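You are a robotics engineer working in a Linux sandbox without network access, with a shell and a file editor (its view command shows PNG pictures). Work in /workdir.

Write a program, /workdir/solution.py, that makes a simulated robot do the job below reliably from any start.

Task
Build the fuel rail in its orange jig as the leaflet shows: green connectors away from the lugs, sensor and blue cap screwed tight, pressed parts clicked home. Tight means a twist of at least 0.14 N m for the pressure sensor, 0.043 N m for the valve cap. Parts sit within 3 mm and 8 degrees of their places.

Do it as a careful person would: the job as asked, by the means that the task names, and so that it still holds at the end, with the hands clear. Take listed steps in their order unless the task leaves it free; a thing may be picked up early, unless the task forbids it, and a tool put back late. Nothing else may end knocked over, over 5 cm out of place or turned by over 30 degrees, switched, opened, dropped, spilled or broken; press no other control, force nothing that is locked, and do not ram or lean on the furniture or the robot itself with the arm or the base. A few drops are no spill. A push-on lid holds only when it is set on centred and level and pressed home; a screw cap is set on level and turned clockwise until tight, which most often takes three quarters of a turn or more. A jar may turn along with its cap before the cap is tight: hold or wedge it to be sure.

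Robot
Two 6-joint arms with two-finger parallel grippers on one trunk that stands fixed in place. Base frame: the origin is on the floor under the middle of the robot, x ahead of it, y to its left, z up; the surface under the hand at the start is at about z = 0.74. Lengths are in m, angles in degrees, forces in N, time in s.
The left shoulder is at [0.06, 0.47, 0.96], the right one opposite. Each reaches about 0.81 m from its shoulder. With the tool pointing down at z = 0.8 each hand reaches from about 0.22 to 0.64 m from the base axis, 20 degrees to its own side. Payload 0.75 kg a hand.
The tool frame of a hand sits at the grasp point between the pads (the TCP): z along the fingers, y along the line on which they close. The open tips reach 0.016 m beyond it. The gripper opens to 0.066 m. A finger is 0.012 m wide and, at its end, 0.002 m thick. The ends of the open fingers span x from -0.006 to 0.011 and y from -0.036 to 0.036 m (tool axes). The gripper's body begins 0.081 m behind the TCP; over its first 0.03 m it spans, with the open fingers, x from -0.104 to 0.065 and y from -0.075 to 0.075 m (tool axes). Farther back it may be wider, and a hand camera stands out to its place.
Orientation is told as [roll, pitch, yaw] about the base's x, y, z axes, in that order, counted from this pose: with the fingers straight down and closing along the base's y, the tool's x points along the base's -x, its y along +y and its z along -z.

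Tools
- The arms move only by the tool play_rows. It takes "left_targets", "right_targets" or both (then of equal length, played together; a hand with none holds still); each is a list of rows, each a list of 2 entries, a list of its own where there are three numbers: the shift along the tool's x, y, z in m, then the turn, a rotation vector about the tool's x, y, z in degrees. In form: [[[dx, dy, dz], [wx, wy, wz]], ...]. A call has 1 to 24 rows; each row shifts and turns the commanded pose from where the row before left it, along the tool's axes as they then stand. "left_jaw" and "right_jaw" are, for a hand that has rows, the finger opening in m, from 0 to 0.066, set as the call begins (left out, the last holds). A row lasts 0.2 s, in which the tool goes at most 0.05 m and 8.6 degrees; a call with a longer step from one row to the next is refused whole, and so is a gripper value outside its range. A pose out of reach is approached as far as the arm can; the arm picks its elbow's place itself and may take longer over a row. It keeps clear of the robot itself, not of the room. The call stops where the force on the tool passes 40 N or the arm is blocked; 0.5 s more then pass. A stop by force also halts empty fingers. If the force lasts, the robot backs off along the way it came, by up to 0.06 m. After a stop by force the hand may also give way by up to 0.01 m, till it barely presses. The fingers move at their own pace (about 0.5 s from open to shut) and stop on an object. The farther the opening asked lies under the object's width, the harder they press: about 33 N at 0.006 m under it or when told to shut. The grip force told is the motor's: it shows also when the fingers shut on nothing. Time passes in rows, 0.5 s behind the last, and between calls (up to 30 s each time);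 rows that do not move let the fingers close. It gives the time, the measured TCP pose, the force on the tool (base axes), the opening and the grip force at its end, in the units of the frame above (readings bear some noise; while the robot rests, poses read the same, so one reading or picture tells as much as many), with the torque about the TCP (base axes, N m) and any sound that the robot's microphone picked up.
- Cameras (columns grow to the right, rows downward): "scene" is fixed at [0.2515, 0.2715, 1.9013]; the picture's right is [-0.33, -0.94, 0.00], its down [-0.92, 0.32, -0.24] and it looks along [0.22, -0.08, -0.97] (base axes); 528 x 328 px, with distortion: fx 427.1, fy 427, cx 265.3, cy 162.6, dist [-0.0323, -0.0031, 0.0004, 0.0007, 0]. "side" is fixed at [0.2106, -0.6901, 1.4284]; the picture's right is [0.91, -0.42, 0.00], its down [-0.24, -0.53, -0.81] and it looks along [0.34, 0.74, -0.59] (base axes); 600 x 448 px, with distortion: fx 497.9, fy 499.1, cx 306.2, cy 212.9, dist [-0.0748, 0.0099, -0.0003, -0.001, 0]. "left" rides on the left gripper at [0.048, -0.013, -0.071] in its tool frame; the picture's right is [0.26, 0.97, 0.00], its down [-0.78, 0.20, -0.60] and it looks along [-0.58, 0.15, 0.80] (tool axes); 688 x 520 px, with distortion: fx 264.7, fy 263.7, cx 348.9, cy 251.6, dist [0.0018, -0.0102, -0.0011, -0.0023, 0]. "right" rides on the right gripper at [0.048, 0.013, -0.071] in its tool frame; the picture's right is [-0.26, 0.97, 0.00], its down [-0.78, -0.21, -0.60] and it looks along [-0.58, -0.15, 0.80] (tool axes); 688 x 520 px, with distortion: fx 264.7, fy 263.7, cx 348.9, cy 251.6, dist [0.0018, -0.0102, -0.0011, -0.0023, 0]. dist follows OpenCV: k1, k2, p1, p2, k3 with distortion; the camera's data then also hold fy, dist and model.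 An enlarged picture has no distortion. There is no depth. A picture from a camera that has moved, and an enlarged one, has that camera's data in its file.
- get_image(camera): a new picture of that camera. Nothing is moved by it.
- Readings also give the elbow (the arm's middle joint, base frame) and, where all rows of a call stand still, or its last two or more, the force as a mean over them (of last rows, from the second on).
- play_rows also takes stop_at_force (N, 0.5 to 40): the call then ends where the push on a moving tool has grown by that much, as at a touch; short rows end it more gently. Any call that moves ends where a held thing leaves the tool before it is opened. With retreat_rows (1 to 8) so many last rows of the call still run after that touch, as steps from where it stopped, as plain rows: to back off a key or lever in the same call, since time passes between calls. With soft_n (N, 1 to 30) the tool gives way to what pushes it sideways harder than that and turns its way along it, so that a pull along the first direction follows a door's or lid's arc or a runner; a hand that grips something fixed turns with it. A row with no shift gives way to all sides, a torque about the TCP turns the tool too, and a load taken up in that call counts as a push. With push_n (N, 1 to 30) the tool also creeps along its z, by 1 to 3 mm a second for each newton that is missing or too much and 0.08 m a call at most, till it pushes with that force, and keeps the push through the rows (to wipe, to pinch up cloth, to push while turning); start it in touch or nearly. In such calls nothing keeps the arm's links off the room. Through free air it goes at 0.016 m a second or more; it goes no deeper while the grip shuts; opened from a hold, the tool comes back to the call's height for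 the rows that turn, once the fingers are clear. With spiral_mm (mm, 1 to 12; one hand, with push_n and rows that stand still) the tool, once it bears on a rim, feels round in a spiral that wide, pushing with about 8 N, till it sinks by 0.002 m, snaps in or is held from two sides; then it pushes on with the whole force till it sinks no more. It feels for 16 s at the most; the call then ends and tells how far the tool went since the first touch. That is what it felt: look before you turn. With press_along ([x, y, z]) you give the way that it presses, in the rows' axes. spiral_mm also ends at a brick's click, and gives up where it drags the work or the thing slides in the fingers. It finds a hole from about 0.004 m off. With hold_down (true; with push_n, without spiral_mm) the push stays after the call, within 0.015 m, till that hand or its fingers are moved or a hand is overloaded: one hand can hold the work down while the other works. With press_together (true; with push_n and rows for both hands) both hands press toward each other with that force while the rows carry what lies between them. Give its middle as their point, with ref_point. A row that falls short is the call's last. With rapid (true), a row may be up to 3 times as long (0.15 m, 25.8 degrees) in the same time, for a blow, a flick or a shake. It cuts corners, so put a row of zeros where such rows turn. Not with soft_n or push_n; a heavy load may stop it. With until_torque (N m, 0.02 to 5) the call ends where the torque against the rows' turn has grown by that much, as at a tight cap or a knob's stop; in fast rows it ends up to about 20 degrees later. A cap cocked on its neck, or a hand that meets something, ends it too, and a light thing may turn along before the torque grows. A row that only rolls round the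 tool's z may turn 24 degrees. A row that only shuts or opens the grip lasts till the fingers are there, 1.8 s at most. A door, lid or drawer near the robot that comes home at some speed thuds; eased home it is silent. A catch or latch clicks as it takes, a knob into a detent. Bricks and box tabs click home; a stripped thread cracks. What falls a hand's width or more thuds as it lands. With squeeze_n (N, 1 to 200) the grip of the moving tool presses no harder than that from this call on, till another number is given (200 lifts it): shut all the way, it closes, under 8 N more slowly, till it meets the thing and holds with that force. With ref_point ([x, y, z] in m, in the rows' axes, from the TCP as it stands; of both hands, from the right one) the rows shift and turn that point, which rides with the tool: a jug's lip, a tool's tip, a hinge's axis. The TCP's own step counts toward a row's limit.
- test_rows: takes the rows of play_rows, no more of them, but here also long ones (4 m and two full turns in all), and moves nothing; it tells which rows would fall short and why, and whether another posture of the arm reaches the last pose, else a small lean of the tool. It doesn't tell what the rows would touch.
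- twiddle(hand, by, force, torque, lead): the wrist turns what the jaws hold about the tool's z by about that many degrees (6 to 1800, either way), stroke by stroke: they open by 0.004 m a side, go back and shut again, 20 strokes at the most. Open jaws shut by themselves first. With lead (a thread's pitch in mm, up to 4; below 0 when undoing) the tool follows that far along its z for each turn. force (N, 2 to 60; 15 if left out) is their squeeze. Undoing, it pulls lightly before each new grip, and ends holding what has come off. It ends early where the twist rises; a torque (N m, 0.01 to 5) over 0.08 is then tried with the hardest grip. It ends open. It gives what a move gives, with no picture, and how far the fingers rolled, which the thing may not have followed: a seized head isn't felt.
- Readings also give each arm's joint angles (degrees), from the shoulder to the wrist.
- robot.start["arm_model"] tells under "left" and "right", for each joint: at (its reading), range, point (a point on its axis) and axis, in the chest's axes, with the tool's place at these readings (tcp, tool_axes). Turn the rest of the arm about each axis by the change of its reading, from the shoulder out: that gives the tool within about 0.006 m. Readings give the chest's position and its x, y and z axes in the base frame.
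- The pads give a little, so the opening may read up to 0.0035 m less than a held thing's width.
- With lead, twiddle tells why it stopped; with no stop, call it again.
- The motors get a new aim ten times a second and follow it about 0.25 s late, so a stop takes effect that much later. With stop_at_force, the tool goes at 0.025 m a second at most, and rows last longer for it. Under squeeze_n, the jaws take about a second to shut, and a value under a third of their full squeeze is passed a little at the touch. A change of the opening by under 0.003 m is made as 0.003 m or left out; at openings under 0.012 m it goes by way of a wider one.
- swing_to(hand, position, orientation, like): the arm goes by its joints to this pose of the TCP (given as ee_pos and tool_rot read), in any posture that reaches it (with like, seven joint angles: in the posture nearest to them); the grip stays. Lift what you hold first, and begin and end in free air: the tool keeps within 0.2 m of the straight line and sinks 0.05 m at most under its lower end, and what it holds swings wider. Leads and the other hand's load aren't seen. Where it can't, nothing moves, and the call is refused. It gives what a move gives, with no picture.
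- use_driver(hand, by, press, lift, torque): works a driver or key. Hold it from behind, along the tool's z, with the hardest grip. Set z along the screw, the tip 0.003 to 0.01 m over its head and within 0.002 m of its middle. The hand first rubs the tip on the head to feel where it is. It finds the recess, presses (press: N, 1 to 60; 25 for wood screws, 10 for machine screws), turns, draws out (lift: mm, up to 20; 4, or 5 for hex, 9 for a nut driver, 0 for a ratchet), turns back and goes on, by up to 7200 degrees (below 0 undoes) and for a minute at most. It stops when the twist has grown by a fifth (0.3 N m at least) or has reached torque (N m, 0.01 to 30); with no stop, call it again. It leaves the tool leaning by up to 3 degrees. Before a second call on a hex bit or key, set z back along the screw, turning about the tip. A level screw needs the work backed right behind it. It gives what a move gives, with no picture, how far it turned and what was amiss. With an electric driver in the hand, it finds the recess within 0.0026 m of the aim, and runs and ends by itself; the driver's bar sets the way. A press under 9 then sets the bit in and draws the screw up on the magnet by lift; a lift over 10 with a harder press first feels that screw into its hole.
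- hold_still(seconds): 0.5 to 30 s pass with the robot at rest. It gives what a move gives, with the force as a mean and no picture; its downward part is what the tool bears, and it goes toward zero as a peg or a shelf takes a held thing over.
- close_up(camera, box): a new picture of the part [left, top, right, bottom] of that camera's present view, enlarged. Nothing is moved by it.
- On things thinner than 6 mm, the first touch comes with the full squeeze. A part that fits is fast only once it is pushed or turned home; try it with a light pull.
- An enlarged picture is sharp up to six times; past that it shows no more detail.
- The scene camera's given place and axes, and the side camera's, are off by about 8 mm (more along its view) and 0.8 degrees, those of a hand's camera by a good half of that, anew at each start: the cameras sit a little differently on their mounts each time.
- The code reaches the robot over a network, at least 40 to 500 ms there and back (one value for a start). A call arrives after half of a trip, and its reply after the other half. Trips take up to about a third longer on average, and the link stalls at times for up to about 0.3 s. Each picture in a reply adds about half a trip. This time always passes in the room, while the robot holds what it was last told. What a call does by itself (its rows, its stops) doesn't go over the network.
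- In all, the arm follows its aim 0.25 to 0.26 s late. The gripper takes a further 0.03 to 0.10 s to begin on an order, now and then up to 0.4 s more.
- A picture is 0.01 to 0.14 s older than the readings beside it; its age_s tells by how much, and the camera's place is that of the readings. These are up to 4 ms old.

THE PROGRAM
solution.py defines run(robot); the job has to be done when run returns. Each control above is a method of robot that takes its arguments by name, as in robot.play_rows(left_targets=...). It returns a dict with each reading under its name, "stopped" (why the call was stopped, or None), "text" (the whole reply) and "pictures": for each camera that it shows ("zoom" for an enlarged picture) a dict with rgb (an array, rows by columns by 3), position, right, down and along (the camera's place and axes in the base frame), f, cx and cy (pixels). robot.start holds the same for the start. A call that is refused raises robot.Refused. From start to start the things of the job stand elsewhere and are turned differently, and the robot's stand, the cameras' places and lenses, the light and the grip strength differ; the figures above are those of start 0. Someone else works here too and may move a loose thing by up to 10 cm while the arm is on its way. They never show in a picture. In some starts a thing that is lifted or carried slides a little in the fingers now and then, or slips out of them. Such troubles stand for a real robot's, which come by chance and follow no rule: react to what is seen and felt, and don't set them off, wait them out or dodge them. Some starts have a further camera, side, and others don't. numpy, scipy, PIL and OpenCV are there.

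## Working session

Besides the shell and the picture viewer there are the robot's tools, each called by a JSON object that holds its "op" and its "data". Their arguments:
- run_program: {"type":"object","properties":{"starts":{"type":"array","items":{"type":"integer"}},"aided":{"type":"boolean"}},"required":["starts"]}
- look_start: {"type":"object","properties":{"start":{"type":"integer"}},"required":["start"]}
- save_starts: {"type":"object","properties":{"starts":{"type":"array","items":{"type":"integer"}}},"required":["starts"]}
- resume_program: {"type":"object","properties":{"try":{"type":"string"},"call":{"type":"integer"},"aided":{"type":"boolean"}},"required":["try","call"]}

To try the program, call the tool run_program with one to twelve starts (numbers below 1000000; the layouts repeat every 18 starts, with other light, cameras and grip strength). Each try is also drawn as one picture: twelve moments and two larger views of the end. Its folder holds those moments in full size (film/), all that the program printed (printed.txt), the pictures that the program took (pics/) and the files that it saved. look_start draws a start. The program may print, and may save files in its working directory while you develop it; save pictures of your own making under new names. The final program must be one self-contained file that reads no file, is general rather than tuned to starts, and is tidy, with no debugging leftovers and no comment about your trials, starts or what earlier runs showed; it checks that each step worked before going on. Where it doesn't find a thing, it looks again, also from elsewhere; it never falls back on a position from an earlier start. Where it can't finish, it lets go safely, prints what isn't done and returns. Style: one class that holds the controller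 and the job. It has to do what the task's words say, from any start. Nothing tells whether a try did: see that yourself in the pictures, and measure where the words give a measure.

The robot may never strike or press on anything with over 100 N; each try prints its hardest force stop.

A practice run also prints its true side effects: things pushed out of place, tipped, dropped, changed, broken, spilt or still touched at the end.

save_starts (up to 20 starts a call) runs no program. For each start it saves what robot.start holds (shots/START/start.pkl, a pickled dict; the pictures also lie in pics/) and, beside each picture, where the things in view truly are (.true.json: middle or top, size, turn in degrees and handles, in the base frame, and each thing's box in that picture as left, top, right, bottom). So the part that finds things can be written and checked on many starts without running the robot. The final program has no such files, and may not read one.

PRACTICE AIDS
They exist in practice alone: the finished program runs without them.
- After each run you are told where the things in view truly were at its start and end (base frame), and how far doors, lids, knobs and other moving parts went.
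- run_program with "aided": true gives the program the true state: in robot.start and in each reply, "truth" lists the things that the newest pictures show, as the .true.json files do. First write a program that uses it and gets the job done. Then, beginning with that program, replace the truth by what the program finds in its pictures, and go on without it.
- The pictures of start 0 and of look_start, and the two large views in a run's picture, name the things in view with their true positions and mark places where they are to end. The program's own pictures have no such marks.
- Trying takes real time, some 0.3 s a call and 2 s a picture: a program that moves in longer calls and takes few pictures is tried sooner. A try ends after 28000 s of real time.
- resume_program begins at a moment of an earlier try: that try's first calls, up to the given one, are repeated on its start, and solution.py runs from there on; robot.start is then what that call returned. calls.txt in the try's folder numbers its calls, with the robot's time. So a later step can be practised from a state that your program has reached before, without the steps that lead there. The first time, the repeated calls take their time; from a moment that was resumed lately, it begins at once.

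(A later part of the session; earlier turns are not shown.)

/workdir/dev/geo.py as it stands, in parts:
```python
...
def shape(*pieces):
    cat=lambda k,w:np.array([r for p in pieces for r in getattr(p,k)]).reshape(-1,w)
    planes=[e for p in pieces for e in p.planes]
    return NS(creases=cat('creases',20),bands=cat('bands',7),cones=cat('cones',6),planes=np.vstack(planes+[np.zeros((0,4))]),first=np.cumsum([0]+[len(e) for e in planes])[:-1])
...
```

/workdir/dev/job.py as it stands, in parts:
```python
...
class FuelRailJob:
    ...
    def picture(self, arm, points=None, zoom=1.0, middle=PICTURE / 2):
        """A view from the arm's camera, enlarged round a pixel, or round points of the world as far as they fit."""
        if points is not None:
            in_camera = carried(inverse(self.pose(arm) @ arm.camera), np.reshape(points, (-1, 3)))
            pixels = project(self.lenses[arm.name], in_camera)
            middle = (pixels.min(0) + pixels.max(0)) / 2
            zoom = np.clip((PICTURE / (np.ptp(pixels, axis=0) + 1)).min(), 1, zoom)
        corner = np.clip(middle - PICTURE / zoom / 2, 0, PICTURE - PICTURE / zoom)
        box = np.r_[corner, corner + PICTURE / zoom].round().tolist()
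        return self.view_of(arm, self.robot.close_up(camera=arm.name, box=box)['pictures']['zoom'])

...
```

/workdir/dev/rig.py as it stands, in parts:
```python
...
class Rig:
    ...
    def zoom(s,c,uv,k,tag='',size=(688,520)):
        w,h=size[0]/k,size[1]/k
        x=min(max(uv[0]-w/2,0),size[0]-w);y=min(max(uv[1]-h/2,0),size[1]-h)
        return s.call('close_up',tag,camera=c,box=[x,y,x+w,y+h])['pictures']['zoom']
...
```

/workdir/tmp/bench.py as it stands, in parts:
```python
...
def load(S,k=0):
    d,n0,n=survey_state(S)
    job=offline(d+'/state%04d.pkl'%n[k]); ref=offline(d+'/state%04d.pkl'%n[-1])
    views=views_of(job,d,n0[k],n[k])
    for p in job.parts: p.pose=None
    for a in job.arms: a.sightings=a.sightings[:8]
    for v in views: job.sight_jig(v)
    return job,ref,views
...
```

```bash
cd /workdir && cat src/h_fit.py
```

```text
    # ------------------------------------------------------------ fitting

    @staticmethod
    def target(step):
        """The pose that the hand has to bring a step's part to."""
        return step.seat if step.cant is None else step.seat @ step.cant

    def seat_poses(self, arm, step):
        """The tool poses at which the held part is in its seat, and the effort of each."""
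        part, grasps = arm.held, grasps_of(arm.held.kind)
        poses = self.target(step) @ (SPINS[:1] if part.kind in KEYED else SPINS) @ inverse(part.in_hand)
        lean = np.arctan2(-part.in_hand[0, 2], -part.in_hand[2, 2])
        drawback = grasps.drawbacks[part.grasp] + self.askew(part.kind, lean)
        costs = self.over_a_stroke(part.kind, self.delivery_effort(arm, poses))
        return poses, costs + (drawback if grasps.ends[part.grasp] == TOP else np.inf)

    @staticmethod
    def host_doubt(step):
        """How far the thing that takes a part may be from its drawn place."""
        shape, host = step.host
        to_middle = adjoint(shift(*-shape.middle) @ inverse(host) @ step.seat)
        return to_middle @ scatter((0.8, 0.8, 0.3), 2.0 if shape is DRAWINGS['injector'] else 0.3) @ to_middle.T

    def around(self, step):
        """All that may hide some of a step's host."""
        return [(shape, pose) for shape, pose in self.fixed + self.blockers()
                if not (shape is step.host[0] and np.allclose(pose, step.host[1], atol=3))]

    def take_aim(self, arm, step):
        """Holds the part just over its seat and looks at both; gives the seat's pose as this arm has to reckon it."""
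        part, (poses, costs) = arm.held, self.seat_poses(arm, step)
        seat = poses[np.argmin(costs + 0.1 * abs(self.joints(arm, poses)[0] - arm.q).max(1))] @ part.in_hand
        shape, host = step.host
        on_host, above = inverse(host) @ seat, shift(y=2.0 * (part.kind == 'bush'), z=step.depth + 9)
        if not self.travel(arm, above @ seat @ inverse(part.in_hand)):
            over_seat = np.linalg.norm((self.pose(arm) @ part.in_hand - seat)[:2, 3]) < 20
            return seat if self.slipped(arm) and over_seat else None
        for _ in range(3):
            before = part.in_hand
            view = self.picture(arm, np.vstack([self.framing(part, self.pose(arm) @ before, 8),
                                                self.framing(part, seat, 14)]), 1.0 if part.kind == 'rail' else 2.5)
            if self.slipped(arm):
                break
            if not self.examine_held(arm, view):
                return self.set_down(arm)
            if apart(before, part.in_hand, 10, 10) or not self.joints(arm, seat @ inverse(part.in_hand))[1]:
                return None
            pose = view.pose @ inverse(arm.camera) @ part.in_hand
            if part.kind != 'rail':
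                fit = self.follow(view, shape, host, self.host_doubt(step), self.around(step) + [(part.drawing, pose)])
                seat = frame(seat[:3, :3], (fit.pose @ on_host)[:3, 3]) if fit.merit > LIKELY else seat
            miss = difference(above @ seat, pose)
            if np.linalg.norm(miss[:2]) < 3 and np.linalg.norm(miss[3:]) < 3 * DEG:
                break
            self.move(arm, above @ seat @ inverse(part.in_hand), 8)
        return seat

    def miss(self, arm, goal, point):
        """How far a point of the tool frame is from where it would be with the tool at the goal."""
        return carried(self.pose(arm), point) - carried(goal, point)

    def bear(self, arm, goal, point, force):
        """Pushes down at a point of the tool frame with about this force, along the line that leads to the goal."""
        q, lower = self.joints(arm, shift(z=self.miss(arm, goal, point)[2] - np.array([0, 3])) @ goal)[0]
        way = np.sign(lower - arm.q) * (abs(lower - arm.q) > 0.05 * DEG)
        self.send(arm, [q - self.lag(arm, q, way) + self.yielding(arm, q, (0, 0, -force), point)] * 3)

    def hover(self, arm, goal, point, tolerance):
        """Comes down to a pose, again where the joints' friction scatters it; tells whether a point is over its aim."""
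        for attempt in range(8):
            self.drive(arm, self.straight(arm, shift(z=7) @ goal, goal, 2.4), True)
            miss = np.linalg.norm(self.miss(arm, goal, point) * (1, 1, 0.2))
            if miss < tolerance * (1 + attempt / 6) or self.slipped(arm):
                break
            self.move(arm, shift(z=7) @ goal)
        return miss < 4

    def push(self, arm, goal, point, depth, most):
        """Feeds down the last stretch to the goal with a rising force, till it clicks; gives the height left."""
        force, self.clicked = 3.0, False
        if self.miss(arm, goal, point)[2] > depth + 2 and not self.hover(arm, shift(z=depth + 2) @ goal, point, 1.1):
            return np.inf
        height = self.miss(arm, goal, point)[2]
        while force <= (most if height < depth - RIM else min(most, 11)) and height > (-4 if most > 9 else -1.5):
            if self.clicked or self.slipped(arm):
                break
            self.bear(arm, goal, point, force)
            before, height = height, self.miss(arm, goal, point)[2]
            force += 0 if before - height > 1 else 2 if force < 9 else 3
        self.anchor(arm)
        return height

    def spin_path(self, arm, pose, start, end):
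        """The joint path that turns the held part, at this pose, about its axis from one angle to another."""
        angles = np.linspace(start, end, int(abs(end - start) / (7.6 * DEG)) + 2)[1:]
        return list(self.joints(arm, pose @ turn('z', angles) @ inverse(arm.held.in_hand))[0])

    def stroke(self, arm, pose, start, end, push=0.0):
        """Turns the hand clockwise about the part's axis; gives the torque, in N m, that the wrist reads at the end."""
        self.send(arm, self.aims(arm, self.spin_path(arm, pose, start, end), push)[0])
        return -arm.told[:3, 2] @ self.reading[arm.name + '_torque']

    def spin_range(self, arm, seat):
        """The angles between which the arm can turn the held part with ease, half a turn apart at most."""
        angles = np.arange(-12, 13) * 15 * DEG
        costs = self.delivery_effort(arm, seat @ turn('z', angles) @ inverse(arm.held.in_hand))
        _, low, high = min((costs[i:j + 1].max() - 0.3 * (j - i) + 0.02 * i, i, j)
                           for i in range(13) for j in range(max(12, i + 3), i + 13))
        return angles[high], angles[low]

    def screw(self, arm, step, seat, height):
        """Turns the held part by more than its thread's length, and on till the fingers slip on it; tells if tight."""
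        part, opening = arm.held, grasps_of(arm.held.kind).openings[arm.held.grasp]
        (high, low), pitch = self.spin_range(arm, seat), PITCHES[part.kind] / (2 * np.pi)
        pose, slips = shift(z=height) @ seat, 0
        self.stroke(arm, pose, 0, low, push=3)
        self.anchor(arm)
        self.grip(arm, opening)
        self.drive(arm, self.spin_path(arm, pose, low, low + 30 * DEG))
        idle = [self.stroke(arm, pose, low + angle * DEG, low + (angle - 10) * DEG) for angle in (30, 20, 10)]
        for height in np.arange(height + pitch * (2 * low - high), -3.5, pitch * (low - high)):
            pose, arm.jaw = shift(z=max(height, 0.5)) @ seat, opening
            self.anchor(arm)
            self.drive(arm, [arm.q] * 3 + self.spin_path(arm, pose, low, high))
            self.grip(arm, 0.0)
            twist = self.stroke(arm, pose, high, low)
            idle += [twist] * int(height > 0.5)
            slips = slips + 1 if twist - np.median(idle) > SLIP_TWIST and not self.slipped(arm) else 0
            if slips >= 2 and height < -1.3:
                start = min(high, low + 90 * DEG)
                return part.kind == 'valve cap' or self.tighten(arm, seat, start, low, np.median(idle))
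        return False

    def tighten(self, arm, seat, start, end, idle):
        """Takes the sensor by its hexagon and turns it in small steps till the twist is well over what is asked."""
        in_hand = arm.held.in_hand
        pose = shift(z=HEXAGON_HEIGHT - carried(inverse(in_hand), (PAD_X, 0, BITES[0][0]))[2]) @ seat
        self.anchor(arm)
        self.grip(arm, HEXAGON_OPENING)
        self.drive(arm, self.spin_path(arm, seat, end, start))
        self.move(arm, pose @ turn('z', start) @ inverse(in_hand), 4, True)
        self.grip(arm, 0.0)
        angles = np.arange(start, end, -2.5 * DEG)
        tight = any(self.stroke(arm, pose, a, b) - idle > SENSOR_TWIST for a, b in zip(angles, angles[1:]))
        self.grip(arm, HEXAGON_OPENING)
        return tight

    @staticmethod
    def snags(step):
        """Poses near which a part may stick on its way in: cocked in a hole's mouth or on a nozzle, or too high."""
        height, middle, tilts = COCKINGS.get(step.kind, (0, 0, ()))
        cocked = [shift(z=height) @ spin @ turn('y', tilt * DEG) @ shift(z=-middle)
                  for tilt in tilts for spin in SPINS[::3]]
        return step.seat @ np.array([*cocked, *shift(z=np.arange(5, step.depth, 5))])

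    def inspect(self, arm, step):
        """Looks at the part that was left in a seat; gives its fit, measured against its host."""
        part, (shape, host) = step.part, step.host
        view = self.picture(arm, self.framing(part, part.pose, 14), 1.5 if part.kind == 'rail' else 3)
        base = self.follow(view, shape, host, self.host_doubt(step), self.around(step))
        error = base.pose @ inverse(host) if base.merit > LIKELY else np.eye(4)
        to_middle, best = adjoint(shift(z=5 - part.drawing.middle[2])), Record(merit=-1.0)
        for poses, lean in ((np.array([part.pose, step.seat]), 1.0), (self.snags(step), 6.0)):
            spin = 1.0 if part.kind in KEYED else 15.0
            doubt = to_middle @ scatter((0.6, 0.6, 1.5), (lean, lean, spin)) @ to_middle.T
            fit = self.follow(view, part.drawing, error @ poses, doubt, self.fixed + self.blockers(part))
            best = fit if fit.merit > best.merit + 0.05 else best
            if best.merit > PLAIN or part.kind == 'rail':
                break
        best.pose = inverse(error) @ best.pose
        return best

    @staticmethod
    def twist(step):
        """How far a keyed part is turned in its seat."""
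        return abs(difference(step.seat, step.part.pose)[5]) * (step.kind in KEYED)

    def check(self, arm, step, home):
        """Decides from a look at it whether a step is done, or its part is to be pressed again, or has gone astray."""
        part = step.part
        fits = [self.inspect(arm, step)] if self.covered(part, self.pose(arm) @ arm.camera) < 0.3 else []
        while len(fits) < 3 and not any(fit.merit > SURE for fit in fits):
            fits.append(self.inspect(self.look_at(part), step))
        fit = max(fits, key=lambda option: option.merit)
        part.pose = fit.pose if fit.merit > LIKELY else part.pose
        offset, lean = (part.pose - step.seat)[:3, 3], slant(part.pose)
        limit = 30 if part.kind == 'ring' and self.room_at(part) < np.inf else 45
        astray = np.linalg.norm(offset[:2]) > 5.5 or lean > limit * DEG
        if fit.merit <= LIKELY and not home:
            step.part = None
            self.look_for(part)
        elif np.linalg.norm(offset) < 2.2 and max(lean, self.twist(step)) < (1.5 if part.kind == 'rail' else 7) * DEG:
            step.done = home or part.kind in LAID
        elif part.kind == 'rail' or astray:
            step.part = None
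        if step.done and part.kind in KEYED:
            part.pose = step.seat

    def reclaim(self, step):
        """Looks whether a part that has gone missing sits in this step's seat."""
        missing = [part for part in self.loose(step.kind) if part.pose is None]
        if missing and not step.part and not any(arm.held for arm in self.arms):
            part = step.part = missing[0]
            part.pose = step.seat
            fit = self.inspect(self.look_at(part), step)
            step.part, part.pose = (part, fit.pose) if fit.merit > PLAIN and part.kind != 'rail' else (None, None)

    def fit(self, arm, step, seat):
        """Lays, presses or screws the held part into its seat, and checks it; one that won't go in is kept in hand."""
        part, depth = arm.held, step.depth - (self.target(step) - step.seat)[2, 3]
        most = PUSHES.get(part.kind, 30) if step.cant is None else 5
        height = self.push(arm, seat @ inverse(part.in_hand), part.in_hand[:3, 3], depth, most)
        home = self.clicked
        if self.slipped(arm):
            height = 0.0
        elif not home and height > depth - ENTRIES.get(part.kind, RIM):
            self.move(arm, shift(z=10) @ self.pose(arm), 5)
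            return
        elif part.kind in PITCHES:
            home = self.screw(arm, step, seat, height)
            self.anchor(arm)
        step.part, part.pose = part, shift(z=0 if home else max(height, 0)) @ step.seat @ turn('z', heading(seat))
        self.let_go(arm, 50 if part.kind in ('rail', 'sensor') else 35)
        self.check(arm, step, home)

    def plan_touch(self, part, start, end, way=None):
        """The arm, its first pose and its fingertip for a stroke between two points, pushing down or a level way."""
        count, worst = (4000, 10) if way is None else (12000, 40)
        poses, sides = hand_turns(self.rng, count, 35), self.rng.choice((-1, 1), count)
        tips = np.c_[PAD_X + np.clip(-40 * poses[:, 2, 0], -4, 4), sides * (OPEN / 2 + 1), np.full(count, TIP)]
        inward = -sides[:, None] * poses[:, :3, 1]
        if way is None:
            awry = 8 * abs(inward[:, 2])
        else:
            tips[:, :2] = np.c_[np.full(count, PAD_X), sides * OPEN / 2]
            awry = 40 * (1 - unit(inward * (1, 1, 0)) @ way) + 20 * np.maximum(-inward[:, 2], 0)
        poses[:, :3, 3] = start - (poses[:, :3, :3] @ tips[:, :, None])[:, :, 0]
        costs = np.array([self.effort(arm, shift(*end - start) @ poses, (OPEN, OPEN), part) + awry +
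                          np.minimum(self.effort(arm, poses, (OPEN, OPEN), part), worst) / 2 +
                          0.3 * abs(self.joints(arm, poses)[0] - arm.q).max(1) for arm in self.arms])
        index, k = np.unravel_index(costs.argmin(), costs.shape)
        self.arms[index].jaw = OPEN
        return self.arms[index] if costs.min() < np.inf else None, poses[k], tips[k]

    def stand_up(self, step):
        """Strokes up the low side of a bush that is cocked in its hole, so that it drops in; a level push jams it."""
        part, outward = step.part, unit(step.part.pose[:3, 2] * (1, 1, 0))
        start, end = [step.seat[:3, 3] + radius * outward + (0, 0, height) for radius, height in RIGHTING]
        arm, pose, tip = self.plan_touch(part, start, end, -outward)
        if arm and self.travel(arm, pose @ shift(z=-25)):
            self.move(arm, pose, 4, True)
            excess = self.miss(arm, pose, tip)[2]
            if excess > 2:
                self.move(arm, shift(z=-excess / 2) @ pose, 2, True)
            self.move(arm, shift(*end - start) @ pose, 2)
            self.move(arm, self.pose(arm) @ shift(z=-35), 10)
            self.check(arm, step, False)

    def press(self, step):
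        """Presses a part that stands loose in its seat home with one fingertip; a ring is pressed on its high side."""
        part = step.part
        spot = np.r_[8 * unit(part.pose[2, :2]) * (part.kind == 'ring'), part.drawing.corners[:, 2].max()]
        start, end = carried(part.pose, spot), carried(step.seat @ turn('z', heading(part.pose)), spot)
        arm, touch, tip = self.plan_touch(part, start, end)
        if arm and self.travel(arm, shift(z=15) @ touch):
            self.move(arm, shift(z=1) @ touch, 3, True)
            self.bear(arm, touch, tip, 4)
            self.push(arm, shift(*end - start) @ touch, tip, step.depth + 10, PUSHES.get(part.kind, 33))
            self.move(arm, self.pose(arm) @ shift(z=-35), 12)
            self.check(arm, step, self.clicked)

    # ------------------------------------------------------------ the job

    def loose(self, kind=None):
        return [part for part in self.parts if kind in (None, part.kind) and
                not any(step.part is part for step in self.steps)]

    def last_step(self, part):
        """The number of the last step that may need this part."""
        return max(k for k, step in enumerate(self.steps) if step.kind == part.kind)

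    def room_at(self, part, offset=(0, 0, 0)):
        """The least effort of gripping a part where it lies, or beside that place."""
        grasps = grasps_of(part.kind)
        poses = shift(*offset) @ part.pose @ inverse(grasps.poses)
        return min((self.effort(arm, poses, grasps.spans, part) + grasps.drawbacks).min() for arm in self.arms)

    def set_down(self, arm):
        """Empties a hand onto the table."""
        for _ in range(3):
            if self.still_holds(arm):
                self.put_down(arm, self.fitting_efforts(arm.held, self.steps[self.last_step(arm.held)].seat))
        if self.still_holds(arm):
            self.lower(arm)

    def set_aside(self, part):
        """Takes a part to a free place on the table; tells whether it could be picked up."""
        for _ in range(3):
            arm = self.pick(part, self.fitting_efforts(part, self.steps[self.last_step(part)].seat))
            if arm:
                self.set_down(arm)
                return True
        return False

    def in_the_way(self, part):
        """Whether a part lies in the way of the work, or would be hard to get at by the time it's needed."""
        if part.pose is None or part.kind == 'rail' or (abs(part.pose[:2, 3]) > (330, 170)).any():
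            return False
        points = carried(part.pose, part.drawing.skin)
        cover, effort = self.heights(points, 5, part), self.room_at(part)
        with self.as_built([step for step in self.steps[:self.last_step(part)] if not step.done]):
            return (self.heights(points, 5, part) > cover).any() or self.room_at(part) > effort + SETTING

    def make_way(self):
        """Empties the hands and sets aside what is in the way, again where it has slipped out too soon."""
        for arm in self.arms:
            self.set_down(arm)
        for part in self.loose():
            for _ in range(4):
                if not (self.in_the_way(part) and self.set_aside(part)):
                    break

    def shoving_efforts(self, arm, poses, part, way):
        """The effort of strokes that start at these poses, and how far each of them is from being possible."""
        hulls, tips = [carried(part.pose, hull) for hull in part.drawing.hulls], fingers(0)[fingers(0)[:, 2] > -8]
        stages = [shift(*gone * way) @ poses for gone in (0, STROKE / 2, STROKE)]
        costs = np.array([self.effort(arm, stage, (0, 0), part) for stage in stages])
        gaps, bites = [np.hstack([distance_from(hulls, tips @ np.swapaxes(some[:, :3, :3], 1, 2) + some[:, None, :3, 3])
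                                  .min(1) for some in np.array_split(stage, 3)]) for stage in stages[:2]]
        faults = 20 * np.isinf(costs).sum(0) + 8 * np.maximum([1.5 - gaps, bites + 2], 0).sum(0)
        for stage in stages:
            faults += 30 * ~self.joints(arm, stage)[1] + np.maximum(2 - self.headroom(stage, HAND_SKIN, 6, part), 0)
        levers = (poses @ shift(PAD_X, 0, TIP))[:, :3, 3] - carried(part.pose, part.drawing.middle)
        return costs.max(0) + np.linalg.norm(np.cross(levers, way), axis=1) / 2.5 + np.maximum(bites + 4, 0), faults

    def plan_shove(self, part, way):
        """The effort, the arm and the first pose of a stroke of the shut fingers that moves a part this way."""
        points, count = carried(part.pose, part.drawing.skin), 40000
        sunk = [(self.heights(points + gone * way, 0, part) > points[:, 2] + 1).mean() for gone in (0, 8, 20)]
        starts, options = hand_turns(self.rng, count, 52), [(np.inf, None, None)]
        starts[:, :3, 3] = self.rng.choice(points, count) - self.rng.uniform(4, 14, (count, 1)) * way - \
            starts[:, :3, :3] @ (PAD_X, 0, TIP)
        for arm in self.arms if max(sunk) < sunk[0] + 0.04 else ():
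            poses, inward = starts, way @ unit(self.shoulder(arm) - points.mean(0))
            for _ in range(10):
                poses = poses[self.joints(arm, poses)[1] & (slant(poses) > 128 * DEG) & (poses[:, 2, 3] > 0)][:1500]
                if len(poses) < 20:
                    break
                costs, faults = self.shoving_efforts(arm, poses, part, way)
                options += [(costs[k] - 3 * inward, arm, poses[k]) for k in np.flatnonzero(faults == 0)]
                if np.sum(faults == 0) > 10:
                    break
                best = poses[np.argsort(faults)[:20]]
                poses = np.vstack([best, [pose @ nudge(self.rng.normal(0, JITTER)) for pose in best.repeat(15, 0)]])
        return min(options, key=lambda option: option[0])

    def shove(self, part):
        """Pushes a part that no hand can grip a little way along the table; tells whether there was a way to."""
        options, room = [], self.room_at(part)
        for way in SPINS[::2, :3, 0]:
            rooms = np.array([self.room_at(part, gone * way) for gone in (20, 45)])
            cost, arm, start = self.plan_shove(part, way) if rooms.min() <= room - 0.5 else (np.inf, None, None)
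            if cost < np.inf:
                options.append((cost + np.minimum(rooms, 15) @ (0.7, 0.5) + self.rng.uniform(0, 1.5), way, arm, start))
        if not options:
            return False
        (_, way, arm, start), before = min(options, key=lambda option: option[0]), part.pose
        arm.jaw = OPEN
        self.travel(arm, self.standoff(arm, start, part))
        if self.examine(arm, part):
            start, arm.jaw = shift(*(part.pose - before)[:2, 3]) @ start, 0.0
            if self.travel(arm, shift(z=30) @ start) and self.move(arm, start, 6, True):
                self.move(arm, shift(*STROKE * way) @ start, 3)
                self.move(arm, shift(z=40) @ self.pose(arm), 12)
                part.pose = shift(*(STROKE - 8) * way) @ part.pose
            self.grip(arm, OPEN)
        self.look_for(part)
        return True

    def free(self, part):
        """Makes room for the fingers at a part by moving a neighbour, or else the part; tells whether it moved any."""
        allowance, points = 20 * (part.kind == 'rail'), carried(part.pose, part.drawing.skin)
        if self.room_at(part) > 15 + allowance:
            self.map_clutter(self.scan(points.mean(0) * (1, 1, 0), 100))
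            self.examine(self.look_at(part), part)
        tightness = self.room_at(part) - allowance
        gaps = [(distance_from([carried(other.pose, hull) for hull in other.drawing.hulls], points).min(), other)
                for other in self.loose() if other is not part and other.pose is not None and other.kind != 'rail']
        for gap, other in sorted(gaps, key=lambda pair: pair[0]):
            if tightness > 6.5 and gap < 30 and self.room_at(other) < 8:
                self.set_aside(other)
                return True
        return tightness > 15 and self.shove(part)

    def fetch(self, step):
        """Gets a part for a step into a hand that can fit it; gives that arm."""
        searches = meetings = 0
        for _ in range(14):
            arm = next((arm for arm in self.arms if self.still_holds(arm)), None)
            known = [part for part in self.loose(step.kind) if part.pose is not None]
            fitting = self.fitting_efforts(self.loose(step.kind)[0], self.target(step))
            if arm:
                own = self.seat_poses(arm, step)[1].min()
                if own < fitting.min() + SETTING + 1:
                    return arm
                meetings += 1
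                by_foot = grasps_of(step.kind).ends[arm.held.grasp] == FOOT
                meeting = self.plan_meeting(arm, fitting) if by_foot and meetings % 4 else None
                if meeting and meeting.cost < np.inf and meeting.fitting < fitting.min() + SETTING + 2:
                    self.hand_over(arm, meeting)
                elif not self.put_down(arm, fitting):
                    if own < np.inf:
                        return arm
                    self.set_down(arm)
            elif len(known) < len(self.loose(step.kind)) and searches < (1 if known else 3):
                searches += 1
                self.survey()
            elif known:
                efforts = [self.picking_efforts(part, part.pose, fitting).min() for part in known]
                self.pick(known[np.argmin(np.minimum(efforts, self.rng.uniform(40, 50, len(known))))], fitting)
        return None

    def plan_cant(self, step):
        """Where no hand can bring a bush in upright, it is stood aslant in the mouth of its hole; gives that slant."""
        part = self.loose(step.kind)[0]
        best, least = None, self.fitting_efforts(part, step.seat).min()
        for tilt, towards in product((8, 14, 20, 26) if step.kind == 'bush' else (), range(0, 181, 15)):
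            cant, drawback = shift(z=7.8) @ turn('z', towards * DEG) @ turn('y', tilt * DEG) @ shift(z=-4), 4 + tilt / 5
            if least > drawback:
                cost = drawback + self.fitting_efforts(part, step.seat @ cant).min()
                best, least = (cant, cost) if cost < least else (best, least)
        return best

    def refit(self, step):
        """Grips a part again that stands in its seat but isn't home, and fits it anew; a keyed one is drawn out."""
        part, seat = step.part, step.part.pose.copy()
        arm = self.take(part, self.fitting_efforts(part, step.seat))
        step.part = part if part.pose is not None and np.allclose(part.pose[:2, 3], seat[:2, 3], atol=3) else None
        if arm and part.kind in KEYED:
            self.move(arm, shift(z=step.depth + 9) @ self.pose(arm), 5)
        elif arm:
            seat = self.pose(arm) @ part.in_hand
            self.fit(arm, step, shift(*seat[:2, 3], step.seat[2, 3]) @ turn('z', heading(seat)))

    def perform(self, step):
        """Carries out one step, in several attempts if need be; tells whether it is done."""
        self.make_way()
        step.cant = self.plan_cant(step)
        for attempt in range(1, 13):
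            if attempt % 4 == 0 or attempt > 1 and any(map(self.in_the_way, self.loose(step.kind))):
                self.make_way()
            self.reclaim(step)
            if step.part and (step.kind in PITCHES or attempt % 4 == 0 or self.twist(step) > 4 * DEG):
                self.refit(step)
            elif step.part and step.kind == 'bush' and slant(step.part.pose) > 12 * DEG:
                self.stand_up(step)
            elif step.part:
                self.press(step)
            else:
                arm = self.fetch(step)
                if arm is None:
                    break
                seat = self.take_aim(arm, step)
                if seat is not None:
                    self.fit(arm, step, seat)
            if step.done:
                break
        return step.done

    def run(self):
        try:
            if self.get_ready():
                for _ in range(2):
                    if any(part.pose is None for part in self.parts):
                        self.survey()
                all(self.perform(step) for step in self.steps)
        except self.troubles as trouble:
            print('The work is broken off:', trouble)
        for action, arm in product((self.set_down, self.park), self.arms):
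            with suppress(*self.troubles):
                action(arm)
        missing = [step.kind for step in self.steps if not step.done]
        print('Not done: ' + ', '.join(missing) + '.' if missing else 'The fuel rail is built.')


def run(robot):
    FuelRailJob(robot).run()
```

```bash
cd /workdir/runs/064_start310 && awk '$2>=965 && $2<=1215 {printf "%s %s %s | ", $1,$2,substr($4,1,5)}' calls.txt; echo; cat pics/871_zoom.json; echo; python3 - <<'E'
import json,glob
for f in sorted(glob.glob('pics/*.json')):
    d=json.load(open(f)); n=int(f.split('/')[1][:3])
    if 520<=n<=700: print(n, d.get('position'), d.get('along'), d.get('clock',d.get('t')))
E
```

```text
425 968.1 play_ | 426 968.4 close | 427 969.7 swing | 428 971.8 play_ | 429 973.3 play_ | 430 974.3 swing | 431 976.5 play_ | 432 977.9 play_ | 433 979.0 swing | 434 981.0 play_ | 435 982.4 play_ | 436 983.9 play_ | 437 985.3 play_ | 438 986.7 play_ | 439 988.2 play_ | 440 989.6 play_ | 441 991.0 play_ | 442 992.5 play_ | 443 993.9 play_ | 444 995.4 play_ | 445 996.5 swing | 446 997.8 play_ | 447 999.6 play_ | 448 1000.0 close | 449 1006.0 play_ | 450 1006.4 close | 451 1007.7 swing | 452 1010.7 play_ | 453 1012.0 play_ | 454 1014.0 play_ | 455 1024.6 play_ | 456 1024.9 close | 457 1026.2 swing | 458 1028.9 play_ | 459 1030.2 play_ | 460 1032.2 play_ | 461 1036.3 play_ | 462 1040.0 play_ | 463 1044.9 play_ | 464 1045.2 close | 465 1046.6 swing | 466 1049.6 play_ | 467 1050.9 play_ | 468 1052.1 play_ | 469 1054.2 play_ | 470 1058.4 play_ | 471 1061.8 play_ | 472 1062.1 close | 473 1063.5 swing | 474 1066.6 play_ | 475 1067.8 play_ | 476 1069.8 play_ | 477 1074.3 play_ | 478 1080.0 play_ | 479 1081.8 play_ | 480 1082.1 close | 481 1083.4 swing | 482 1086.2 play_ | 483 1088.6 play_ | 484 1089.8 play_ |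 485 1090.9 play_ | 486 1094.1 play_ | 487 1099.2 play_ | 488 1103.0 play_ | 489 1103.3 close | 490 1104.6 swing | 491 1106.6 play_ | 492 1108.0 play_ | 493 1109.5 play_ | 494 1110.9 play_ | 495 1112.4 play_ | 496 1113.8 play_ | 497 1115.3 play_ | 498 1116.7 play_ | 499 1118.2 play_ | 500 1119.7 play_ | 501 1121.1 play_ | 502 1122.1 swing | 503 1123.4 play_ | 504 1125.2 play_ | 505 1128.7 play_ | 506 1129.1 close | 507 1134.7 play_ | 508 1138.3 play_ | 509 1138.6 close | 510 1140.1 swing | 511 1142.9 play_ | 512 1144.1 play_ | 513 1146.2 play_ | 514 1150.1 play_ | 515 1154.9 play_ | 516 1156.7 play_ | 517 1157.1 close | 518 1158.4 swing | 519 1161.5 play_ | 520 1162.7 play_ | 521 1164.6 play_ | 522 1168.0 play_ | 523 1173.5 play_ | 524 1177.0 play_ | 525 1180.4 play_ | 526 1180.7 close | 527 1182.0 swing | 528 1184.1 play_ | 529 1185.5 play_ | 530 1186.6 swing | 531 1188.6 play_ | 532 1190.1 play_ | 533 1191.5 play_ | 534 1193.0 play_ | 535 1194.4 play_ | 536 1195.8 play_ | 537 1197.3 play_ | 538 1198.7 play_ | 539 1200.1 play_ | 540 1201.2 swing | 541 1202.4 play_ | 542 1204.3 play_ | 543 1204.6 close | 544 1210.0 play_ | 545 1213.4 play_ | 
{"position": [0.3796, -0.346, 1.0631], "right": [0.1051, 0.9828, -0.1521], "down": [0.9671, -0.0654, 0.2461], "along": [0.2319, -0.173, -0.9573], "f": 427.5, "cx": 72.1, "cy": 452.1, "age_s": 0.035}
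526 [0.3428, 0.0005, 0.8778] [-0.2707, 0.5825, -0.7665] None
534 [0.2062, -0.0374, 0.9857] [0.8259, 0.4192, -0.3769] None
545 [0.4383, -0.2297, 0.8816] [0.5885, -0.1612, -0.7922] None
562 [0.4528, -0.339, 0.8958] [0.6151, 0.6391, -0.462] None
565 [0.4067, 0.3257, 0.8564] [0.7411, -0.303, -0.5991] None
574 [0.5162, -0.1858, 0.98] [-0.6775, 0.3074, -0.6682] None
583 [0.4007, -0.0421, 0.9298] [0.6251, 0.3865, -0.6782] None
600 [0.3971, -0.0452, 0.9417] [0.6223, 0.3861, -0.681] None
605 [0.4342, 0.0968, 0.8885] [0.2153, 0.2558, -0.9425] None
614 [0.4595, -0.1503, 1.005] [-0.3145, 0.0939, -0.9447] None
623 [0.4389, -0.147, 0.9402] [0.1815, 0.5741, -0.7984] None
626 [0.444, -0.1482, 0.9389] [0.1026, 0.5888, -0.8018] None
638 [0.4449, -0.1488, 0.9518] [0.097, 0.5858, -0.8047] None
641 [0.5577, 0.1844, 0.845] [0.8219, -0.2307, -0.5209] None
649 [0.5075, -0.2017, 0.9605] [-0.8522, 0.2131, -0.478] None
659 [0.4052, -0.1945, 0.939] [0.6111, -0.0032, -0.7916] None
674 [0.4061, -0.1949, 0.9508] [0.608, -0.0056, -0.7939] None
677 [0.6259, 0.3116, 0.8558] [0.7098, 0.3349, -0.6196] None
683 [0.5014, 0.4659, 0.8193] [0.0562, 0.9139, -0.4021] None
689 [0.532, 0.5491, 0.891] [-0.0719, 0.4024, -0.9126] None
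691 [0.5147, 0.4462, 1.0723] [0.1664, 0.5513, -0.8176] None
692 [0.5147, 0.4462, 1.0723] [0.1664, 0.5512, -0.8176] None
694 [0.5051, 0.4196, 1.0629] [0.2025, 0.6158, -0.7614] None
695 [0.5051, 0.4195, 1.0629] [0.2026, 0.6158, -0.7614] None
698 [0.4913, 0.4017, 1.0524] [0.1939, 0.6757, -0.7112] None
699 [0.4913, 0.4017, 1.0524] [0.1939, 0.6756, -0.7112] None
```

```bash
cd /workdir/runs/064_start310 && python3 - <<'E'
import json,glob,cv2,numpy as np
calls=[l.split() for l in open('calls.txt')]
cu=[c for c in calls if c[3]=='close_up']
fs=sorted(glob.glob('pics/*zoom.json'))
print(len(cu),len(fs))
ims=[]
for c,f in zip(cu,fs):
    t=float(c[1]); d=json.load(open(f))
    if 880<t<1300:
        print(c[0],t,f,d['position'],d['along'])
        if 990<t<1260:
            im=cv2.imread(f.replace('.json','.png')); h,w=im.shape[:2]; s=min(320/w,260/h); im=cv2.resize(im,None,fx=s,fy=s)
            o=np.zeros((260,320,3),np.uint8); o[:im.shape[0],:im.shape[1]]=im
            cv2.putText(o,f'{c[0]} {t}',(4,16),0,0.55,(0,255,255),2); ims.append(o)
while len(ims)%4: ims.append(np.zeros_like(ims[0]))
cv2.imwrite('/workdir/tmp/s310.png',np.vstack([np.hstack(ims[i:i+4]) for i in range(0,len(ims),4)]))
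E
```

```text
225 225
391 880.1 pics/442_zoom.json [0.4055, -0.1571, 0.9322] [0.5953, 0.1297, -0.7929]
393 887.3 pics/444_zoom.json [0.4239, -0.5758, 0.8828] [0.3509, 0.469, -0.8105]
400 907.8 pics/451_zoom.json [0.302, -0.0204, 0.8489] [0.0643, 0.5972, -0.7995]
408 928.6 pics/460_zoom.json [0.296, 0.075, 0.8855] [0.2331, -0.4852, -0.8427]
418 949.3 pics/470_zoom.json [0.4613, -0.0921, 1.0024] [-0.1102, -0.015, -0.9938]
426 968.4 pics/478_zoom.json [0.4221, -0.0593, 0.8789] [0.7335, 0.0345, -0.6788]
448 1000.0 pics/501_zoom.json [0.4153, -0.0586, 0.8908] [0.7401, 0.0252, -0.672]
450 1006.4 pics/503_zoom.json [0.5567, -0.3662, 0.8788] [0.6394, -0.1848, -0.7464]
456 1024.9 pics/509_zoom.json [0.3113, -0.0311, 0.8484] [0.1103, 0.594, -0.7969]
464 1045.2 pics/518_zoom.json [0.3103, 0.0832, 0.8857] [0.1855, -0.5078, -0.8413]
472 1062.1 pics/526_zoom.json [0.3428, 0.0005, 0.8778] [-0.2707, 0.5825, -0.7665]
480 1082.1 pics/534_zoom.json [0.2062, -0.0374, 0.9857] [0.8259, 0.4192, -0.3769]
489 1103.3 pics/545_zoom.json [0.4383, -0.2297, 0.8816] [0.5885, -0.1612, -0.7922]
506 1129.1 pics/562_zoom.json [0.4528, -0.339, 0.8958] [0.6151, 0.6391, -0.462]
509 1138.6 pics/565_zoom.json [0.4067, 0.3257, 0.8564] [0.7411, -0.303, -0.5991]
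517 1157.1 pics/574_zoom.json [0.5162, -0.1858, 0.98] [-0.6775, 0.3074, -0.6682]
526 1180.7 pics/583_zoom.json [0.4007, -0.0421, 0.9298] [0.6251, 0.3865, -0.6782]
543 1204.6 pics/600_zoom.json [0.3971, -0.0452, 0.9417] [0.6223, 0.3861, -0.681]
547 1218.2 pics/605_zoom.json [0.4342, 0.0968, 0.8885] [0.2153, 0.2558, -0.9425]
556 1242.9 pics/614_zoom.json [0.4595, -0.1503, 1.005] [-0.3145, 0.0939, -0.9447]
565 1266.9 pics/623_zoom.json [0.4389, -0.147, 0.9402] [0.1815, 0.5741, -0.7984]
567 1269.6 pics/626_zoom.json [0.444, -0.1482, 0.9389] [0.1026, 0.5888, -0.8018]
579 1286.2 pics/638_zoom.json [0.4449, -0.1488, 0.9518] [0.097, 0.5858, -0.8047]
582 1298.6 pics/641_zoom.json [0.5577, 0.1844, 0.845] [0.8219, -0.2307, -0.5209]
```

View /workdir/tmp/s310.png

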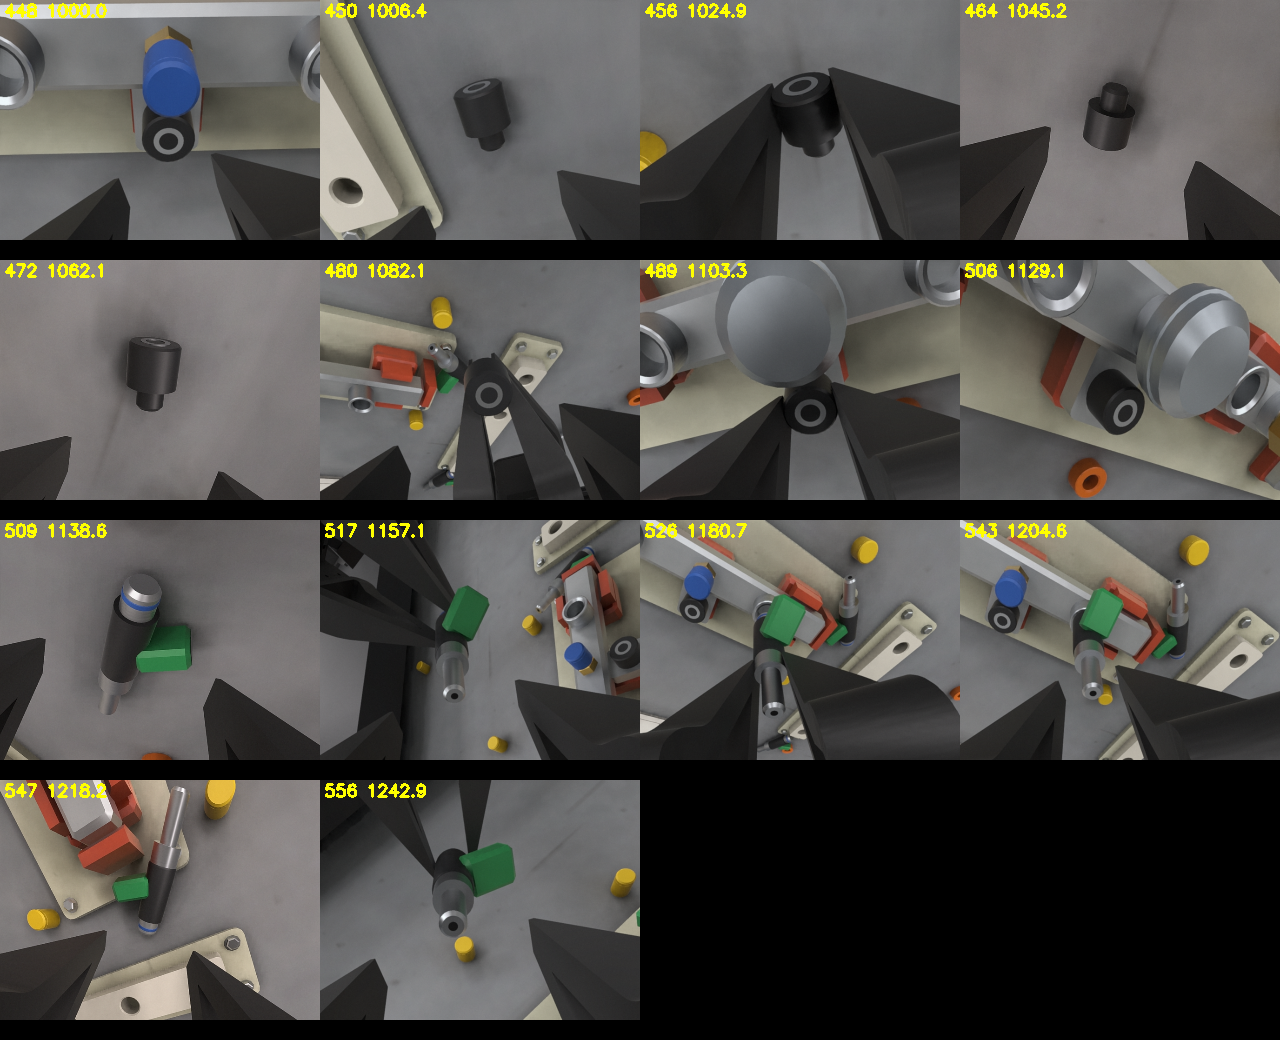

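```bash
cd /workdir/runs/064_start310 && python3 - <<'E'
import json,glob,cv2,numpy as np
calls=[l.split() for l in open('calls.txt')]
cu=[c for c in calls if c[3]=='close_up']
fs=sorted(glob.glob('pics/*zoom.json'))
ims=[]
for c,f in zip(cu,fs):
    t=float(c[1]); d=json.load(open(f))
    if 1340<t<1460 and len(ims)<12:
        print(c[0],t,f,d['position'],d['along'])
        im=cv2.imread(f.replace('.json','.png')); h,w=im.shape[:2]; s=min(420/w,320/h); im=cv2.resize(im,None,fx=s,fy=s)
        o=np.zeros((320,420,3),np.uint8); o[:im.shape[0],:im.shape[1]]=im
        cv2.putText(o,f'{c[0]} {t}',(4,16),0,0.55,(0,255,255),2); ims.append(o)
while len(ims)%3: ims.append(np.zeros_like(ims[0]))
cv2.imwrite('/workdir/tmp/s310.png',np.vstack([np.hstack(ims[i:i+3]) for i in range(0,len(ims),3)]))
E
awk '$2>=1355 && $2<=1430 {printf "%s %s %s | ", $1,$2,substr($4,1,5)}' calls.txt
```

```text
599 1341.9 pics/659_zoom.json [0.4052, -0.1945, 0.939] [0.6111, -0.0032, -0.7916]
614 1362.5 pics/674_zoom.json [0.4061, -0.1949, 0.9508] [0.608, -0.0056, -0.7939]
617 1373.6 pics/677_zoom.json [0.6259, 0.3116, 0.8558] [0.7098, 0.3349, -0.6196]
623 1387.8 pics/683_zoom.json [0.5014, 0.4659, 0.8193] [0.0562, 0.9139, -0.4021]
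629 1399.2 pics/689_zoom.json [0.532, 0.5491, 0.891] [-0.0719, 0.4024, -0.9126]
631 1408.0 pics/691_zoom.json [0.5147, 0.4462, 1.0723] [0.1664, 0.5513, -0.8176]
632 1408.5 pics/692_zoom.json [0.5147, 0.4462, 1.0723] [0.1664, 0.5512, -0.8176]
634 1410.8 pics/694_zoom.json [0.5051, 0.4196, 1.0629] [0.2025, 0.6158, -0.7614]
635 1411.2 pics/695_zoom.json [0.5051, 0.4195, 1.0629] [0.2026, 0.6158, -0.7614]
637 1413.8 pics/698_zoom.json [0.4913, 0.4017, 1.0524] [0.1939, 0.6757, -0.7112]
638 1414.3 pics/699_zoom.json [0.4913, 0.4017, 1.0524] [0.1939, 0.6756, -0.7112]
640 1417.3 pics/701_zoom.json [0.5177, 0.4242, 1.0777] [-0.1763, 0.4525, -0.8742]
608 1355.3 play_ | 609 1356.8 play_ | 610 1358.2 play_ | 611 1359.3 swing | 612 1360.3 play_ | 613 1362.2 play_ | 614 1362.5 close | 615 1368.5 play_ | 616 1373.3 play_ | 617 1373.6 close | 618 1375.1 swing | 619 1378.3 play_ | 620 1379.5 play_ | 621 1381.6 play_ | 622 1387.5 play_ | 623 1387.8 close | 624 1389.1 swing | 625 1391.8 play_ | 626 1393.4 play_ | 627 1395.4 play_ | 628 1398.9 play_ | 629 1399.2 close | 630 1407.7 play_ | 631 1408.0 close | 632 1408.5 close | 633 1410.4 play_ | 634 1410.8 close | 635 1411.2 close | 636 1413.5 play_ | 637 1413.8 close | 638 1414.3 close | 639 1417.0 play_ | 640 1417.3 close | 641 1417.8 close | 642 1420.8 play_ | 643 1421.1 close | 644 1421.5 close | 645 1424.8 play_ | 646 1425.2 close | 647 1425.6 close | 648 1428.8 play_ | 649 1429.2 close | 650 1429.6 close | 
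```

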